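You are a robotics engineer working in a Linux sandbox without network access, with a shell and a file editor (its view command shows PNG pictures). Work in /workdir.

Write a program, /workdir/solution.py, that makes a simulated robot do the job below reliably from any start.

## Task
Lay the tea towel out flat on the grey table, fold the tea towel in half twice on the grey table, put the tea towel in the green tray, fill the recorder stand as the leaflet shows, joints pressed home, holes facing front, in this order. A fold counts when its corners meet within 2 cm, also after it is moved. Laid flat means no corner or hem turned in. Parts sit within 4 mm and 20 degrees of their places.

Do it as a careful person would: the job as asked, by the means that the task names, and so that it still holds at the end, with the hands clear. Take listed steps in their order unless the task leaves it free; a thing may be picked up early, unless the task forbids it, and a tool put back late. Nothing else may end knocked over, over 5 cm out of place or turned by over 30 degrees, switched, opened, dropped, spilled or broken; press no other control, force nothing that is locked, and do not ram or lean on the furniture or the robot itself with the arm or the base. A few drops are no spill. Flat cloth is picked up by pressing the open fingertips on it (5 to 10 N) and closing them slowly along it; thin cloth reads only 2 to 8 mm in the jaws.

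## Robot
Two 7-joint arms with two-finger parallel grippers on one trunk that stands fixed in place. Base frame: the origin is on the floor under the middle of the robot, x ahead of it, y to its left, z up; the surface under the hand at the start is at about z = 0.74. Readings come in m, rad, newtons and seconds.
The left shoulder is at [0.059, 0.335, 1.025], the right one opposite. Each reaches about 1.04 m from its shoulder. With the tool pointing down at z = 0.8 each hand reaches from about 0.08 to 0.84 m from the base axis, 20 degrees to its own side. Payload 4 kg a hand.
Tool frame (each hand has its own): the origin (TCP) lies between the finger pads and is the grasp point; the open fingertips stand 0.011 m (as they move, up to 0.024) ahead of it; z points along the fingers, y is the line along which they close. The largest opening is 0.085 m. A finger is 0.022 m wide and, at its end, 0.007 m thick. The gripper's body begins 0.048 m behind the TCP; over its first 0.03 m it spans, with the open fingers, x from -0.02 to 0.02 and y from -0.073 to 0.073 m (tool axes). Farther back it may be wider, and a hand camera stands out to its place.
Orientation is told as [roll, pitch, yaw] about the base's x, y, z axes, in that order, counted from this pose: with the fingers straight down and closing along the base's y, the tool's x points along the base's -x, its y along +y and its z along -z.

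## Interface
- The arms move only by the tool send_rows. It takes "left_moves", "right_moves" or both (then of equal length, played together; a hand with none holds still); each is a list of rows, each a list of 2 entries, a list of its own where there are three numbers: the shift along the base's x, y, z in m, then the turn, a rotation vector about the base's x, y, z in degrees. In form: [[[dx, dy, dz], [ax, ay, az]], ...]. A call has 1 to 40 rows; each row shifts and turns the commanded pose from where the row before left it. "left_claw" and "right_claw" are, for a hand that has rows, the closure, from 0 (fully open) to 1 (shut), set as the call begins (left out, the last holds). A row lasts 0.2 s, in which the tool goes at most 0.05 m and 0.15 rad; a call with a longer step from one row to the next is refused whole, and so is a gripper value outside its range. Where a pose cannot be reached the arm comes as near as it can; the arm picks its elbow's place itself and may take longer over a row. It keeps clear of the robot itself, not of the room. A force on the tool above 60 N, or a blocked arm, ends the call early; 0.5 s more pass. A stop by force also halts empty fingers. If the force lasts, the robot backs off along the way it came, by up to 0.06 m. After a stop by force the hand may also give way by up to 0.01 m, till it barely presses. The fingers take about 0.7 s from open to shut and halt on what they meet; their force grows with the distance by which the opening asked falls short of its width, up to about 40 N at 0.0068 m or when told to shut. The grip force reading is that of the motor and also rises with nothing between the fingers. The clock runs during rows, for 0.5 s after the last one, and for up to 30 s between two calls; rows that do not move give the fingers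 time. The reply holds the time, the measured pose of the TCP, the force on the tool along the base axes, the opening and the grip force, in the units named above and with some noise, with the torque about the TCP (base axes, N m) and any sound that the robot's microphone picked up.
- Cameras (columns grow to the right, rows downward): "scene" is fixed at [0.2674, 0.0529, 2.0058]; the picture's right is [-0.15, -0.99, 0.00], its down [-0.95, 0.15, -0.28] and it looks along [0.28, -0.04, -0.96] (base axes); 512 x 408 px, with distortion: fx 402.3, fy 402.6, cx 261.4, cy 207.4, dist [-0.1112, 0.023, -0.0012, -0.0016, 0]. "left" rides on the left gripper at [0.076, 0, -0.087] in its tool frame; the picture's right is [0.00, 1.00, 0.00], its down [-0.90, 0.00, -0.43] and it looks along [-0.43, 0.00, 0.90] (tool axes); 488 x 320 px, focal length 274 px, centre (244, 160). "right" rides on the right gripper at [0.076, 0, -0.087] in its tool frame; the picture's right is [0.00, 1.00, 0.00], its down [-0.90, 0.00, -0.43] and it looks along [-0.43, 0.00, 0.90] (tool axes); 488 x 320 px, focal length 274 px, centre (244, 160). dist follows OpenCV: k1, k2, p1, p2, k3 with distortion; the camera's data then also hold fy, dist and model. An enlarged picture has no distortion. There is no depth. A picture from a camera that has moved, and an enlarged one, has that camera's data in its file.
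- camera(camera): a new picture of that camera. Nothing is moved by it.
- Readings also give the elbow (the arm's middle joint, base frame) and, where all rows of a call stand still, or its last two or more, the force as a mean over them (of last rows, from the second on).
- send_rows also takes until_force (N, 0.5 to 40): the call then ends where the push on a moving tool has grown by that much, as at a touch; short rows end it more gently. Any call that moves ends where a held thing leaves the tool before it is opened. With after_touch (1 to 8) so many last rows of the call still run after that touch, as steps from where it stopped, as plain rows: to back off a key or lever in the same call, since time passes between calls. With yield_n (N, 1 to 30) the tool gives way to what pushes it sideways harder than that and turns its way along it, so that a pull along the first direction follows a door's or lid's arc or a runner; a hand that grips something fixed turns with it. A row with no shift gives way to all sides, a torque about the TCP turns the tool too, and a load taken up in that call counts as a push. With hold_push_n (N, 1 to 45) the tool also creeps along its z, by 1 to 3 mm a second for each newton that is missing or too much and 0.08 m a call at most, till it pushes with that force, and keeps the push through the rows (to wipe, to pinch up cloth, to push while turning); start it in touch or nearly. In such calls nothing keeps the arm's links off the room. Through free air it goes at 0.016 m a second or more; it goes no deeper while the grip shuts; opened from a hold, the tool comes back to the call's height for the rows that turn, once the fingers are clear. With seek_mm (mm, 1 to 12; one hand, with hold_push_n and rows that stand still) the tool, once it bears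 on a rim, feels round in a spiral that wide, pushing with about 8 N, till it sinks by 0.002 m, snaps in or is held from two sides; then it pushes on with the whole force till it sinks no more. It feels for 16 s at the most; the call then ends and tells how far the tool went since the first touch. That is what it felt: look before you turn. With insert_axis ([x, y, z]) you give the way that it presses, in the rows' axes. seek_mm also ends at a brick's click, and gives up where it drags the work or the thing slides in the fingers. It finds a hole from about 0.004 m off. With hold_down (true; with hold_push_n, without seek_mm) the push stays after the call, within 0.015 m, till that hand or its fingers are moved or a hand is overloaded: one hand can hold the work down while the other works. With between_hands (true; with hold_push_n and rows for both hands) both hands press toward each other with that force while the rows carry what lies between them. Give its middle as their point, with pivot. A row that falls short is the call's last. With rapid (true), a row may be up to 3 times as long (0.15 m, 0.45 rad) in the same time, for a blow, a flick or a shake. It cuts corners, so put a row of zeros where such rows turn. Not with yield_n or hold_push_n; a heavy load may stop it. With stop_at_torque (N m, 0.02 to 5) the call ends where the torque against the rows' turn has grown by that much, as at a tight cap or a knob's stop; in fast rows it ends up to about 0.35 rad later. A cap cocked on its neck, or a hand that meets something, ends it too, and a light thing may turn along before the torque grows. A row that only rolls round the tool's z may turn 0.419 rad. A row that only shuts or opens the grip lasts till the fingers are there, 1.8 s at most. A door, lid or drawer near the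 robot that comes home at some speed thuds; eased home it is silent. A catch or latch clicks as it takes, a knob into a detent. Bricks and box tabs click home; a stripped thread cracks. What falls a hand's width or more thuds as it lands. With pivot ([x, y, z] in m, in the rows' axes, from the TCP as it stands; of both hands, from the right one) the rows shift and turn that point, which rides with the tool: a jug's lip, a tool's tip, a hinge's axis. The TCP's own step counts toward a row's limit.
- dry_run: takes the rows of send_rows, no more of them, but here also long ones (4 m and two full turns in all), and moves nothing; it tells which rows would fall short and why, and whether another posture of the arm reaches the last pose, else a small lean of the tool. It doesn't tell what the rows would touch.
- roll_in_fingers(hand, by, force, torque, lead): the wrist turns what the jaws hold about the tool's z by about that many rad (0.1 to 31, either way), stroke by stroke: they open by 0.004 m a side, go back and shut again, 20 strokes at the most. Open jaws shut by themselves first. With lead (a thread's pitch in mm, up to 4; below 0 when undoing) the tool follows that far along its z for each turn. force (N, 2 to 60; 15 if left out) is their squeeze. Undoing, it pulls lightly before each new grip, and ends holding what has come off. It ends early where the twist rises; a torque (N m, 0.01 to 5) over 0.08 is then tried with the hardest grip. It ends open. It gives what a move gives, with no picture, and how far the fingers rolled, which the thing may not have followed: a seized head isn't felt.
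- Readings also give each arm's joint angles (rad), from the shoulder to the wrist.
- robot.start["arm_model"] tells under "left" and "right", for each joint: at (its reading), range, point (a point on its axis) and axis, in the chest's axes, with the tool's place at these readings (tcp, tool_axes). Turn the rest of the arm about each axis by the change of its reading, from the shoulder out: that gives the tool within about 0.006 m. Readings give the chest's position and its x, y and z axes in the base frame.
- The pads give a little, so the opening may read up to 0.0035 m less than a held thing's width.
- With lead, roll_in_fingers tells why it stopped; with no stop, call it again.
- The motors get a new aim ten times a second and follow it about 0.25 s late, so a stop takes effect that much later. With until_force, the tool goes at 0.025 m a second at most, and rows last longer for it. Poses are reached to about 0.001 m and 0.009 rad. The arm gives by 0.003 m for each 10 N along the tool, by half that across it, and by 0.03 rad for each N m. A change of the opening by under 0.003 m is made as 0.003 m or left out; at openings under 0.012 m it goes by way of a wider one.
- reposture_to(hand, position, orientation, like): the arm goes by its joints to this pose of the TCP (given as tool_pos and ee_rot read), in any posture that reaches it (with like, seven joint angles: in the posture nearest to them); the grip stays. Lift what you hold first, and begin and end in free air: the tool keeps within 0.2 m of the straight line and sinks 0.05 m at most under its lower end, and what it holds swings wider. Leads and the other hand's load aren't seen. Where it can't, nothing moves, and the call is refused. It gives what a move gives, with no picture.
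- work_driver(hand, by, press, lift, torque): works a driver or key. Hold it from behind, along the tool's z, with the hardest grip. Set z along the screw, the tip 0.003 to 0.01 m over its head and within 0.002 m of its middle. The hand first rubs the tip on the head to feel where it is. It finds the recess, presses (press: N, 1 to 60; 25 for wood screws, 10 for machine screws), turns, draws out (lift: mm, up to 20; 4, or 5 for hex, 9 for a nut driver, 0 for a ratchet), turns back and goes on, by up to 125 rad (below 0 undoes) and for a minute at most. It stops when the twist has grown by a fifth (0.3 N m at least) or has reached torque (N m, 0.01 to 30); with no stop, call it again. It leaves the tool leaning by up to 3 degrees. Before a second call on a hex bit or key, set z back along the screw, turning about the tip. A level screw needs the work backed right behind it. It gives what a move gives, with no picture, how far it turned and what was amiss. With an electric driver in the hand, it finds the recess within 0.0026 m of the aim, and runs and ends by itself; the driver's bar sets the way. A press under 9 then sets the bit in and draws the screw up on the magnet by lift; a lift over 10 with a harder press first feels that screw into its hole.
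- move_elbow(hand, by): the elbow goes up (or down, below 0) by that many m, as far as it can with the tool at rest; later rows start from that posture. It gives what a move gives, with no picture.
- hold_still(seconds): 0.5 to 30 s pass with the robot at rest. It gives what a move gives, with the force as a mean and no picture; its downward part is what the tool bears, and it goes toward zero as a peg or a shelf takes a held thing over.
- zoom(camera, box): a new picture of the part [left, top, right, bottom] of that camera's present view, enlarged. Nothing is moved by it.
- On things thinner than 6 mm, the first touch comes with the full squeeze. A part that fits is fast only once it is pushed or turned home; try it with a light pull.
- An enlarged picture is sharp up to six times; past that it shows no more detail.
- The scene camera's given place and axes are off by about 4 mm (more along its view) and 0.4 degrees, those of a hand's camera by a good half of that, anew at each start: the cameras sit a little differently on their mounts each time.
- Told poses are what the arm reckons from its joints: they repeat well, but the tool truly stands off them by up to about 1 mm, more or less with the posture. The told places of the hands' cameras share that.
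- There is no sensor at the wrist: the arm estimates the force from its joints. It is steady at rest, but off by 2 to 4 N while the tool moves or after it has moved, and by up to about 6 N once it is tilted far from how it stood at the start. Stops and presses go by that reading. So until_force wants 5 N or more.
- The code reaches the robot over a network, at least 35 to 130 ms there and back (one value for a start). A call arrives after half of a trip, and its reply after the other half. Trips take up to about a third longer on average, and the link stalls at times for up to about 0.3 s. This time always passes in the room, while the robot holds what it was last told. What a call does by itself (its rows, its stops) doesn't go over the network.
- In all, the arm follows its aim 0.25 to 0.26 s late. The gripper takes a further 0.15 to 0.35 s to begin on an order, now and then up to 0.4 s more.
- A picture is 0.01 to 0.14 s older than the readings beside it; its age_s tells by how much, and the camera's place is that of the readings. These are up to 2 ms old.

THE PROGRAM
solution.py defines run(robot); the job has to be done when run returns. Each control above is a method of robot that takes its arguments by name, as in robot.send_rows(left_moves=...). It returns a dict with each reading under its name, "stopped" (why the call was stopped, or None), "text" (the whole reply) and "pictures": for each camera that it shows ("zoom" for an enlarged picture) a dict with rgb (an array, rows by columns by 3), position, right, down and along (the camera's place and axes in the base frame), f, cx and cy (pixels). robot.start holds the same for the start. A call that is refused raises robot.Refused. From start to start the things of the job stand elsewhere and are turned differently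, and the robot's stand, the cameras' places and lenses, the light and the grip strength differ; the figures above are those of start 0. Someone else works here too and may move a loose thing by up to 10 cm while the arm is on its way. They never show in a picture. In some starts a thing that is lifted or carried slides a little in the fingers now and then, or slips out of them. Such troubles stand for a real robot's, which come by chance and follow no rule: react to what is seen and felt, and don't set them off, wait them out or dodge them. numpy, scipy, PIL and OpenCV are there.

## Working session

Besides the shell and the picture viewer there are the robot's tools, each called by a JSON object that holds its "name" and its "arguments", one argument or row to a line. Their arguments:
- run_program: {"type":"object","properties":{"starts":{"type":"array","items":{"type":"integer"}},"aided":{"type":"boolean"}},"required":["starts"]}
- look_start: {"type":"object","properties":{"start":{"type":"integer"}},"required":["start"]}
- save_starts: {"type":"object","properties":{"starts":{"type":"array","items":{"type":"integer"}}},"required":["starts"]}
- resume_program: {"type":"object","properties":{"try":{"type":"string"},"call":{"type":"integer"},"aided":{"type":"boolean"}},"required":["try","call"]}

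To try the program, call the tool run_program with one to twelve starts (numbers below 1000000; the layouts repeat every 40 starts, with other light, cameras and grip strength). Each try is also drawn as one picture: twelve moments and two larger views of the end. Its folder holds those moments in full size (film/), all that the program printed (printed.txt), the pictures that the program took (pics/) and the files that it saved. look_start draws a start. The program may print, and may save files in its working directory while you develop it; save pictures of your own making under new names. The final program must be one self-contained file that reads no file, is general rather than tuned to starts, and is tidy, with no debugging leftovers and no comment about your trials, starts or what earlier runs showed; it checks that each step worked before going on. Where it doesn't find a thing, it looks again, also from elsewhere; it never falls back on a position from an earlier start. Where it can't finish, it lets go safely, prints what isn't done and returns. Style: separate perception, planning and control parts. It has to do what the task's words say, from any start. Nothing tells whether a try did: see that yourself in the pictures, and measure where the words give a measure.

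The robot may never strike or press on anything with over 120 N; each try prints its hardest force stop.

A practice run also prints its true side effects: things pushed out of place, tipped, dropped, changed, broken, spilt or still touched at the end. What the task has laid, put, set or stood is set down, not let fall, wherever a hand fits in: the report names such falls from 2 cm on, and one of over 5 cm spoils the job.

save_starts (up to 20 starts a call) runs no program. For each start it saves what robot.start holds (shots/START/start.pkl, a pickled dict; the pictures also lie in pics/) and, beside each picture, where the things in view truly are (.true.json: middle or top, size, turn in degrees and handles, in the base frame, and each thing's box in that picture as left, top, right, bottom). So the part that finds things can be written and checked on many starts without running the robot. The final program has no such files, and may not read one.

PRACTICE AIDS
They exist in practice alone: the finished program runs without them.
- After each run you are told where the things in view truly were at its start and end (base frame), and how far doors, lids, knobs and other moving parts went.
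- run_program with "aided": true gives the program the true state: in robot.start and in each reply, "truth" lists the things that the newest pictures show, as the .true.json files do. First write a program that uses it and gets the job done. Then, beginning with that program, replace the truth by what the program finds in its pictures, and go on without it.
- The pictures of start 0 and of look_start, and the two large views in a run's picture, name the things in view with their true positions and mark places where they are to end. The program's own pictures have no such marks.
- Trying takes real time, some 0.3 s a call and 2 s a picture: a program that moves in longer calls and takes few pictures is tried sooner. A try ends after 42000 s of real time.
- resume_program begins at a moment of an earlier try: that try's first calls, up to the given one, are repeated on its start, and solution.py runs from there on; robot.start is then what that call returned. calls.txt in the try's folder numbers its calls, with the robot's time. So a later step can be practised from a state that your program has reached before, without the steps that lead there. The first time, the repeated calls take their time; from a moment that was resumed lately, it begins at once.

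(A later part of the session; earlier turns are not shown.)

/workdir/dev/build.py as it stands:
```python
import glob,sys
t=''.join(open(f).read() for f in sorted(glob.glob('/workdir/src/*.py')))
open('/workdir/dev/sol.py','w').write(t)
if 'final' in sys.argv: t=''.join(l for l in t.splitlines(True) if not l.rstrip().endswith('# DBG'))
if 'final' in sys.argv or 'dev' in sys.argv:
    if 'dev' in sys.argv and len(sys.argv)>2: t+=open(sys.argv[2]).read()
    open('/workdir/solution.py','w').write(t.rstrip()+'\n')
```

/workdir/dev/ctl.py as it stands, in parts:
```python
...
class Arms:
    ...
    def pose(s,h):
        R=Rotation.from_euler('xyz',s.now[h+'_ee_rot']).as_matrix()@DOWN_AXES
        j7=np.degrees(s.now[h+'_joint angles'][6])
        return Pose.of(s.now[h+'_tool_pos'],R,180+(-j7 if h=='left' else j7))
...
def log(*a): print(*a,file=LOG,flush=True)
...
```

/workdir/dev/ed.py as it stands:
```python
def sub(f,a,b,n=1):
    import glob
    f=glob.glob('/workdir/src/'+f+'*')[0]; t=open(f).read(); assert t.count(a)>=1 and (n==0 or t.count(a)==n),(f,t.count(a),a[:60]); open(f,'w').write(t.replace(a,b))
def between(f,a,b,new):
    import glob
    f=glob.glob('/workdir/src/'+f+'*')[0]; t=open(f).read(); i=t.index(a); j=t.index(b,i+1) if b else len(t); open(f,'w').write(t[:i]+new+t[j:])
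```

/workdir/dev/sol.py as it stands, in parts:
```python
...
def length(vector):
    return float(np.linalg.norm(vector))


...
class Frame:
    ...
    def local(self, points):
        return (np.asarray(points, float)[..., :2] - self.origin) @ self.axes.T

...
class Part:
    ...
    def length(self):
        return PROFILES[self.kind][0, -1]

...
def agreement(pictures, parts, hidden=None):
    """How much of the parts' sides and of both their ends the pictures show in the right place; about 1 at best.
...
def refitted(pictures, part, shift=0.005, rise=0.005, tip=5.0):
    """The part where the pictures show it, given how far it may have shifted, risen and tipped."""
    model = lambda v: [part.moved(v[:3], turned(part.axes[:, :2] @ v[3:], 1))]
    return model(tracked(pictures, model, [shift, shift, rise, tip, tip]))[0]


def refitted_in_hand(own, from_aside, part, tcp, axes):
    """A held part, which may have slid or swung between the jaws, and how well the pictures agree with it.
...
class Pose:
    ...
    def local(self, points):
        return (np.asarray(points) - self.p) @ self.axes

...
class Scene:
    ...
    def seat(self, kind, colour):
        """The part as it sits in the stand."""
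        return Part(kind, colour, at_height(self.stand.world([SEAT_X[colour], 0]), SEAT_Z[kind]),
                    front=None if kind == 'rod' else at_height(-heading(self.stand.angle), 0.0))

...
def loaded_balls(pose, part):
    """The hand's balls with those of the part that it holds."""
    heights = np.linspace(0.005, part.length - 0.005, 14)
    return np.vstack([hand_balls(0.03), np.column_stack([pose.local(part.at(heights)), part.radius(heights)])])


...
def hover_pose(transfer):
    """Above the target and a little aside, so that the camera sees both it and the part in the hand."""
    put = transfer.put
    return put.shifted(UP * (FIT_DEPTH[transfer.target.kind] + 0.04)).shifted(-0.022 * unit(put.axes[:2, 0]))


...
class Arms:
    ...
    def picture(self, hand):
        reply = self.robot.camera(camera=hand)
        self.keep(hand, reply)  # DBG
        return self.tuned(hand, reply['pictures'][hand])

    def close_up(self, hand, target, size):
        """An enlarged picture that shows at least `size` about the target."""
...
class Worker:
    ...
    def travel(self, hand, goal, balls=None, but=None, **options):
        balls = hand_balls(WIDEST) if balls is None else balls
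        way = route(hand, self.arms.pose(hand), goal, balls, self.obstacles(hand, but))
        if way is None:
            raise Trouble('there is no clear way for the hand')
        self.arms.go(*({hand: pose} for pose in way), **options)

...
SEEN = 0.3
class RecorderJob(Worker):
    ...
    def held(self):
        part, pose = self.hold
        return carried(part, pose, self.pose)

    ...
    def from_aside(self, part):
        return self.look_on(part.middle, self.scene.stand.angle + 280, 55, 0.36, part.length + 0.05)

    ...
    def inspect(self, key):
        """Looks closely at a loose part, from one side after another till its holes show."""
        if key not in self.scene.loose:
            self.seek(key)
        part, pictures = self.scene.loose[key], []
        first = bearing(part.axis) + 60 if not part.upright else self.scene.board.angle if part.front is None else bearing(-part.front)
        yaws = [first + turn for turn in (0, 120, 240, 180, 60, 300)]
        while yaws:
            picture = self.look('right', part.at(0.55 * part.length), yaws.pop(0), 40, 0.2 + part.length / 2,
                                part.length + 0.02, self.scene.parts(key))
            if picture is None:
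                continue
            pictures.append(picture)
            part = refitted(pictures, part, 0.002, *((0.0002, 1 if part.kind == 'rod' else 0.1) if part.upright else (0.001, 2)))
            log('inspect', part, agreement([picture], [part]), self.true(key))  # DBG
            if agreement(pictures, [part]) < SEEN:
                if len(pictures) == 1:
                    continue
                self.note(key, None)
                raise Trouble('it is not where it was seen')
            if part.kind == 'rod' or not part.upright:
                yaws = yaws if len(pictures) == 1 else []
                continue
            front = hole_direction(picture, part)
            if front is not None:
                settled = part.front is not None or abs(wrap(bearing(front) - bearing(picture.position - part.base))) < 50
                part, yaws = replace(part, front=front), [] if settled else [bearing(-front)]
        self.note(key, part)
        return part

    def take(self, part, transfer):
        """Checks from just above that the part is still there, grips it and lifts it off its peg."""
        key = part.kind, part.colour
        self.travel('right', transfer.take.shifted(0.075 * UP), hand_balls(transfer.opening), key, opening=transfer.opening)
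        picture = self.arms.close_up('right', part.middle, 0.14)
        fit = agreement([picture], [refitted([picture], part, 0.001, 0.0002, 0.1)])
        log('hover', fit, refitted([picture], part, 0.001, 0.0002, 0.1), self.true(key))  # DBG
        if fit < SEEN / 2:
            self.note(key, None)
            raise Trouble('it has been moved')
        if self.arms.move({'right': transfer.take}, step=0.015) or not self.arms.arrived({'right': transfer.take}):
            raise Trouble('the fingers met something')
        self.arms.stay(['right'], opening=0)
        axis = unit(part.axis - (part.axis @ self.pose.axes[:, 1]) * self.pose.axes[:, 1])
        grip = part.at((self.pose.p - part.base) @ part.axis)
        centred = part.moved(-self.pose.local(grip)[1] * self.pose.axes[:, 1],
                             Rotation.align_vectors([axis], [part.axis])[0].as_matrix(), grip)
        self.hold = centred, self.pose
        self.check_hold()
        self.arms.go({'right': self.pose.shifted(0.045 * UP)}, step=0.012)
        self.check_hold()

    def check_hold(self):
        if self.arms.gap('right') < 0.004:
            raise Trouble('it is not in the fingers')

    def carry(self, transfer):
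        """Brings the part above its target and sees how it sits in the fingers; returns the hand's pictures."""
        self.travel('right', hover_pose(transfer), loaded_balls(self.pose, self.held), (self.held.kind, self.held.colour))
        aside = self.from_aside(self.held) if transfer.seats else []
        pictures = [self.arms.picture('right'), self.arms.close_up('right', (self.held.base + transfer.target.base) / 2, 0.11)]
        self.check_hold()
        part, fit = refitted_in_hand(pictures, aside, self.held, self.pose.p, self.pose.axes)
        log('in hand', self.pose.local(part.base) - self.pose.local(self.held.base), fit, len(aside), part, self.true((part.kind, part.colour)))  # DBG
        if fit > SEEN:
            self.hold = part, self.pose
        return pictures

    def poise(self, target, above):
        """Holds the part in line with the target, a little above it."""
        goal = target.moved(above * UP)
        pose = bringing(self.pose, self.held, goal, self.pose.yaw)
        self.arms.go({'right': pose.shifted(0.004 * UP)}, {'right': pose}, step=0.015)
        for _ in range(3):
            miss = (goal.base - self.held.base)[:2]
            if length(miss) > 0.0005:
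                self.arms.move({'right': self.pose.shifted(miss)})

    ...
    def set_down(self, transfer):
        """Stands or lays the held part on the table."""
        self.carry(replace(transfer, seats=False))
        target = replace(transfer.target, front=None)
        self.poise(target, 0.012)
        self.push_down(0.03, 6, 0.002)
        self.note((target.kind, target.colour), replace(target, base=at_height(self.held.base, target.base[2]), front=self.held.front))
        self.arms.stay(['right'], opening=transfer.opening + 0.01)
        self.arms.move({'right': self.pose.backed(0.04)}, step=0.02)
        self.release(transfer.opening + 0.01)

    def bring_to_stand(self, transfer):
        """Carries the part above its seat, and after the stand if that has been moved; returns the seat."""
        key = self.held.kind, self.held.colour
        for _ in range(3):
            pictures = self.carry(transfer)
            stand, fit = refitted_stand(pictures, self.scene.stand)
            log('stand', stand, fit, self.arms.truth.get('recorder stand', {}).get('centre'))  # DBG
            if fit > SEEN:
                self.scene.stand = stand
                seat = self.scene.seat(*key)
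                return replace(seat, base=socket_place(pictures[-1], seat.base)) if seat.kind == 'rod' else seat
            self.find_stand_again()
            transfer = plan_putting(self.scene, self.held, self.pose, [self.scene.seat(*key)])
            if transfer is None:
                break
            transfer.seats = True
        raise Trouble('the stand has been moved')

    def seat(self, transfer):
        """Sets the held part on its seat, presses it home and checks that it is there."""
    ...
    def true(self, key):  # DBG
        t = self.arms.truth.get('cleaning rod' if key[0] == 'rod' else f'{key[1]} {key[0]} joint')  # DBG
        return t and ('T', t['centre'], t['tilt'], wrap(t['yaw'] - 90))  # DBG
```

View /workdir/view/a.png

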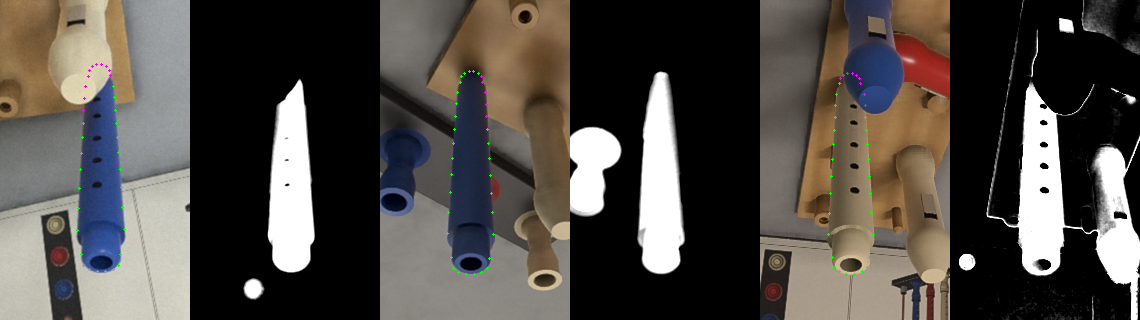

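```bash
cd /workdir && cat > /tmp/e.py <<'E'
import sys; sys.path.insert(0,'dev')
from ed import *
sub('90_',"if agreement(pictures, [part]) < SEEN:","if agreement(pictures, [part], 'base') < SEEN:")
sub('90_',"log('inspect', part, agreement([picture], [part]),","log('inspect', part, agreement([picture], [part], 'base'),")
sub('90_',"fit = agreement([picture], [refitted([picture], part, 0.001, 0.0002, 0.1)])","fit = agreement([picture], [refitted([picture], part, 0.001, 0.0002, 0.1)], 'base')")
between('90_',"    def carry(","    def poise(",'''    def carry(self, transfer):
        self.travel('right', hover_pose(transfer), loaded_balls(self.pose, self.held), (self.held.kind, self.held.colour))
        self.check_hold()

    def look_at_held(self, seat):
        """Sees how the part sits in the fingers; returns the hand's own pictures."""
        aside = self.from_aside(self.held)
        pictures = [self.arms.picture('right'), self.arms.close_up('right', (self.held.base + seat.base) / 2, 0.11)]
        self.check_hold()
        end_on = length(np.cross(pictures[0].position - self.held.base, self.held.axis)) < 0.035
        if aside or not end_on:
            part, fit = refitted_in_hand(aside if end_on else pictures, aside, self.held, self.pose.p, self.pose.axes)
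            log('in hand', self.pose.local(part.base) - self.pose.local(self.held.base), fit, len(aside), part, self.true((part.kind, part.colour)))  # DBG
            if fit > SEEN:
                self.hold = part, self.pose
        return pictures

''')
sub('90_',"self.carry(replace(transfer, seats=False))","self.carry(transfer)")
sub('90_',"            pictures = self.carry(transfer)\n","            self.carry(transfer)\n            pictures = self.look_at_held(transfer.target)\n")
sub('90_',"            transfer.seats = True\n","")
E
python /tmp/e.py; python dev/build.py; cat dev/tow.py; sed -n 1,101p dev/ctl.py | grep -n 'def ' ; cat dev/t3.py; cat dev/heaps.py | head -30
```

```text
from ctl import *
H=('left','right')
def corner_pose(h,c,inward,inset=0.018,z=0.768,near=180):
    p=np.array(c[:2])+inset*heading(inward); yaw=near+wrap(inward-90-near,90)
    return side_lean(h,Pose([*p,z],yaw))
def side_lean(h,q):
    way=heading(q.yaw); way=way*np.sign(way@(q.p-SHOULDER[h])[:2])
    return leaned(h,q,way)
def pinch(a,qs,open_m=0.04,push=7):
    cl=1-open_m/0.0853
    a.move({h:[leaned(h,q.but(z=0.84)),q] for h,q in qs.items()},claw=cl,step=0.04); a.show('over',qs)
    a.grip(qs,cl,3,hold_push_n=push); a.show('push',qs)
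    a.grip(qs,(1+cl)/2,1,hold_push_n=push)
    a.grip(qs,1.0,2,hold_push_n=push); a.show('shut',qs)
def zipw(ways): return {h:[q[h] for q in ways] for h in ways[0]}
def look(a,robot,x=0.6,y=0.0,z=1.12):
    a.move({h:leaned(h,a.pose(h).but(z=max(0.86,a.pose(h).p[2]))) for h in H})
    a.move({'left':Pose([x,y+0.12,z],180,(25,0)),'right':Pose([x,y-0.12,z],180,(25,0))},claw=0)
    return tw(robot.camera(camera='left'))
from cam import proj
def zoom_at(robot,h,pic,P,half):
    uv=proj(pic,P)[0]; r=pic['f']*half/((np.array(P)-pic['position'])@pic['along'])
    return robot.zoom(camera=h,box=[int(max(0,uv[0]-r*1.52)),int(max(0,uv[1]-r)),int(min(488,uv[0]+r*1.52)),int(min(320,uv[1]+r))])['pictures']['zoom']
def corners(a,robot,C):
    pic=robot.camera(camera='left')['pictures']['left']
    for c in C: zoom_at(robot,'left',pic,c,0.04)
def wipe(a,h,c,inward,z,back=0.045,out=0.02):
    q=corner_pose(h,c,inward,back,z); e=corner_pose(h,c,inward,-out,z)
    a.move({h:[leaned(h,q.but(z=0.82)),q]},claw=1.0); a.show('w0',[h])
    a.move({h:e},step=0.008); a.show('w1',[h])
    a.move({h:leaned(h,e.but(z=0.82))})
def pinch2(a,qs,opens,push=7):
    def grip(f,n):
        k={}
        for h in qs: k[h+'_moves']=[STILL]*n; k[h+'_claw']=1-f*opens[h]/0.0853
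        a.now=a.robot.send_rows(**k,hold_push_n=push)
    a.move({h:[leaned(h,q.but(z=0.84)),q] for h,q in qs.items()},claw=1-max(opens.values())/0.0853,step=0.04)
    grip(1,3); a.show('push',qs); grip(.5,1); grip(0,2); a.show('shut',qs)
def unpinch(a,h,inward,opening,push=5):
    a.grip([h],1.0,3,hold_push_n=push); a.show('down',[h])
    for k in (1,2):
        a.move({h:a.pose(h).but(by=[*(-heading(inward)*opening/4),0])},claw=1-k/2*opening/0.0853,step=0.005,hold_push_n=push)
    a.show('spread',[h])
def both(x,y,w,z,yaw): return {h:leaned(h,Pose([x,y+s*w,z],yaw[h])) for h,s in (('left',1),('right',-1))}
def pair(mid,across,w,z,yaw): return {h:leaned(h,Pose([*(np.array(mid[:2])+s*w*np.array(across)),z],yaw[h])) for h,s in (('left',1),('right',-1))}
def fold_mid(a,robot,P,d,half,end,opening=.04,tag=''):
    """P: grip points by hand, d: lay direction (deg), end: where the crease middle is to end"""
    qs={h:side_lean(h,Pose([*P[h][:2],0.769],YAW[h])) for h in H}
    pinch2(a,qs,{h:opening for h in H}); robot.camera(camera='left'); robot.camera(camera='right')
    v=(a.pose('left').p-a.pose('right').p)[:2]; w=np.linalg.norm(v)/2; v=unit(v); mid=(a.pose('left').p+a.pose('right').p)[:2]/2
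    D=heading(d); yaw={h:qs[h].yaw for h in H}; top=0.764+half; s0=np.array(end)-D*(half+0.03)
    a.move(zipw([pair(mid,v,w,top+0.02,yaw),pair(s0,v,w,top+0.02,yaw)]),step=0.03,rest=2); a.show('up'); tw(robot.camera(camera='scene'))
    a.move(zipw([pair(s0,v,w,top-0.02,yaw),pair(s0+D*.04,v,w,top-0.045,yaw),pair(end-D*0.02,v,w,0.785,yaw),pair(end,v,w,0.772,yaw)]),step=0.02); a.show('laid')
    tw(robot.camera(camera='scene'))
    a.grip(H,0.6); a.move({h:leaned(h,a.pose(h).but(by=[*(D*.012),0.06])) for h in H},step=0.02)
YAW={}
4:def heading(deg): return np.array([np.cos(np.radians(deg)),np.sin(np.radians(deg))])
5:def bearing(v): return float(np.degrees(np.arctan2(v[1],v[0])))
6:def wrap(deg,half=180.): return (deg+half)%(2*half)-half
7:def unit(v): return np.asarray(v,float)/(np.linalg.norm(v)+1e-12)
8:def lean_matrix(lean): return Rotation.from_rotvec([lean[1],-lean[0],0],degrees=True).as_matrix()
10:    def __init__(s,p,yaw=180.,lean=(0,0)): s.p=np.array(p,float); s.yaw=float(yaw); s.lean=np.array(lean,float)
12:    def R(s): return lean_matrix(s.lean)@Rotation.from_euler('z',s.yaw,degrees=True).as_matrix()@DOWN_AXES
14:    def of(p,R,near):
18:    def but(s,p=None,yaw=None,lean=None,z=None,by=(0,0,0)):
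23:    def toward(s,o,t): return Pose(s.p+t*(o.p-s.p),s.yaw+t*(o.yaw-s.yaw),s.lean+t*(o.lean-s.lean))
24:    def __repr__(s): return f'{np.round(s.p,4)} yaw {s.yaw:.1f} lean {np.round(s.lean,1)}'
26:    def __init__(s,robot): s.robot=robot; s.now=robot.start
27:    def pose(s,h):
31:    def gap(s,h): return s.now[h+'_finger_gap']
32:    def force(s,h): return np.array(s.now[h+'_ft_force'])
33:    def rows(s,paths,step,turn=8.):
43:    def move(s,paths,step=0.045,claw=None,rest=0,**kw):
53:    def grip(s,hands,claw,n=1,**kw):
57:    def show(s,tag='',hands=('left','right')):
60:def truth(r): return {t['name']:t for t in r.get('truth',[])}
61:def tw(r):
67:def in_reach(h,q,far=0.71,bend=108.):
73:def leaned(h,q,way=None,least=0):
79:def log(*a): print(*a,file=LOG,flush=True)
80:def _show(s,tag='',hands=('left','right')):
84:def tw(r):
88:def popparam():
93:def eye(at,azim,tilt,dist):
99:def snap(robot,h,store,tag,box=None):
import sys; sys.path.insert(0,'/workdir/dev')
from sol import *
import sol; sol.log=lambda *a: print('   ',*a,end='')
from tru import things
def draw(tw,pic,cs,T=None):
    im=pic.sample(pic.rgb,at_height(tw.grid.points,CLOTH_Z))[0].clip(0,255).astype('u1')[::-1,::-1].copy()
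    px=lambda p:tuple(int(v) for v in (tw.grid.shape-1-tw.grid.cells(p))[::-1])
    for c in cs:
        col=(255,0,0) if c.hand=='left' else (0,0,255)
        cv2.line(im,px(c.tip),px(c.tip+.04*heading(c.long_hem)),col,1); cv2.circle(im,px(c.tip),3,col,-1); cv2.putText(im,f'{c.sharp:.2f}/{c.free:.2f}',px(c.tip+[.005,.03]),0,.45,col,1)
    for c in (T or []): cv2.circle(im,px(np.array(c[:2])),2,(0,255,0),-1)
    return im
if __name__=='__main__':
  ims=[]
  for s in (13,20,25,36,39,11):
    S,T=pickle.load(open(f'/workdir/runs/023_start{s}/views.pkl','rb'))
    g={h:table_grey([Picture(p) for p in S if p['hand']==h and p['tag']=='survey']) for h in HANDS}
    V=[Picture(p,np.zeros(6),g[p['hand']]) for p in S]; t=time.time()
    tb=find_table(V[:4]); tr=find_tray(V[:4],tb); lf=find_leaflet(V[:4],tb); st=find_stand(V[:4],tb); print(round(time.time()-t,1))
    for f,n in ((tb,'grey table'),(tr,'green tray'),(lf,'leaflet'),(st,'recorder stand')):
        x=T[n]; print('   ',n,f and (np.round((f.origin-x.get('centre',x.get('top'))[:2])*1000).tolist(),round(wrap(f.angle-x['yaw']-90),1)),end='')
    print()
    tw=Towel([V[4]],T['tea towel']['centre'][:2]); ims.append(draw(tw,V[4],tw.corners(),T['tea towel']['own_corners'])[140:500,170:470])
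  cv2.imwrite('/workdir/view/a.png',np.hstack(ims)[:,:,::-1])
import sys; sys.path.insert(0,'/workdir/dev')
from mont import load; from tru import things; from cam import *
ims=[]
for s in range(40):
    S=load(s); t=things(s).get('tea towel'); C=np.array(t['own_corners']); cen=np.array(t['centre'])
    best=None
    for c in ('left','right'):
        p=S['pictures'][c]; uv=proj(p,C); m=min(uv[:,0].min(),488-uv[:,0].max(),uv[:,1].min(),230-uv[:,1].max())
        if best is None or m>best[0]: best=(m,p)
    if best[0]<0: continue
    p=best[1]; im=topview(p,p['rgb'],cen,0.17,0.001,0.75).copy()
    for k,c in enumerate(C):
        q=np.array(p['position']); c2=q+(c-q)*(0.75-q[2])/(c[2]-q[2])
        u,v=int(170-(c2[1]-cen[1])*1000),int(170-(c2[0]-cen[0])*1000)
        cv2.circle(im,(u,v),3,(255,0,0),-1); cv2.putText(im,f'{k}:{int((c[2]-.74)*1000)}',(u+4,v),0,0.45,(0,0,255),1)
    cv2.putText(im,str(s),(4,20),0,0.7,(255,0,0),2); ims.append(im)
print(len(ims)); ims=ims[:15]
while len(ims)%5: ims.append(ims[0]*0)
cv2.imwrite('/workdir/view/a.png',np.vstack([np.hstack(ims[i:i+5]) for i in range(0,len(ims),5)])[:,:,::-1])
```

```bash
cd /workdir && ls && ls src dev && wc -l src/*.py
```

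```text
dev
pics
runs
shots
solution.py
src
start0
view
dev:
__pycache__
base.py
build.py
cam.py
ctl.py
ed.py
heaps.py
kin.py
lg.sh
mo.py
mont.py
params.json
pk.py
rs.py
sol.py
t1.py
t2.py
t3.py
t4.py
t5.py
t6.py
t7.py
t8.py
t9.py
tow.py
tru.py
x1.py
x2.py

src:
00_head.py
10_picture.py
20_scene.py
30_towel.py
40_parts.py
50_reach.py
55_scene.py
65_grasps.py
70_arms.py
75_survey.py
90_recorder.py
   89 src/00_head.py
  132 src/10_picture.py
  176 src/20_scene.py
   74 src/30_towel.py
  254 src/40_parts.py
  247 src/50_reach.py
   54 src/55_scene.py
  149 src/65_grasps.py
  123 src/70_arms.py
   62 src/75_survey.py
  300 src/90_recorder.py
 1660 total
```

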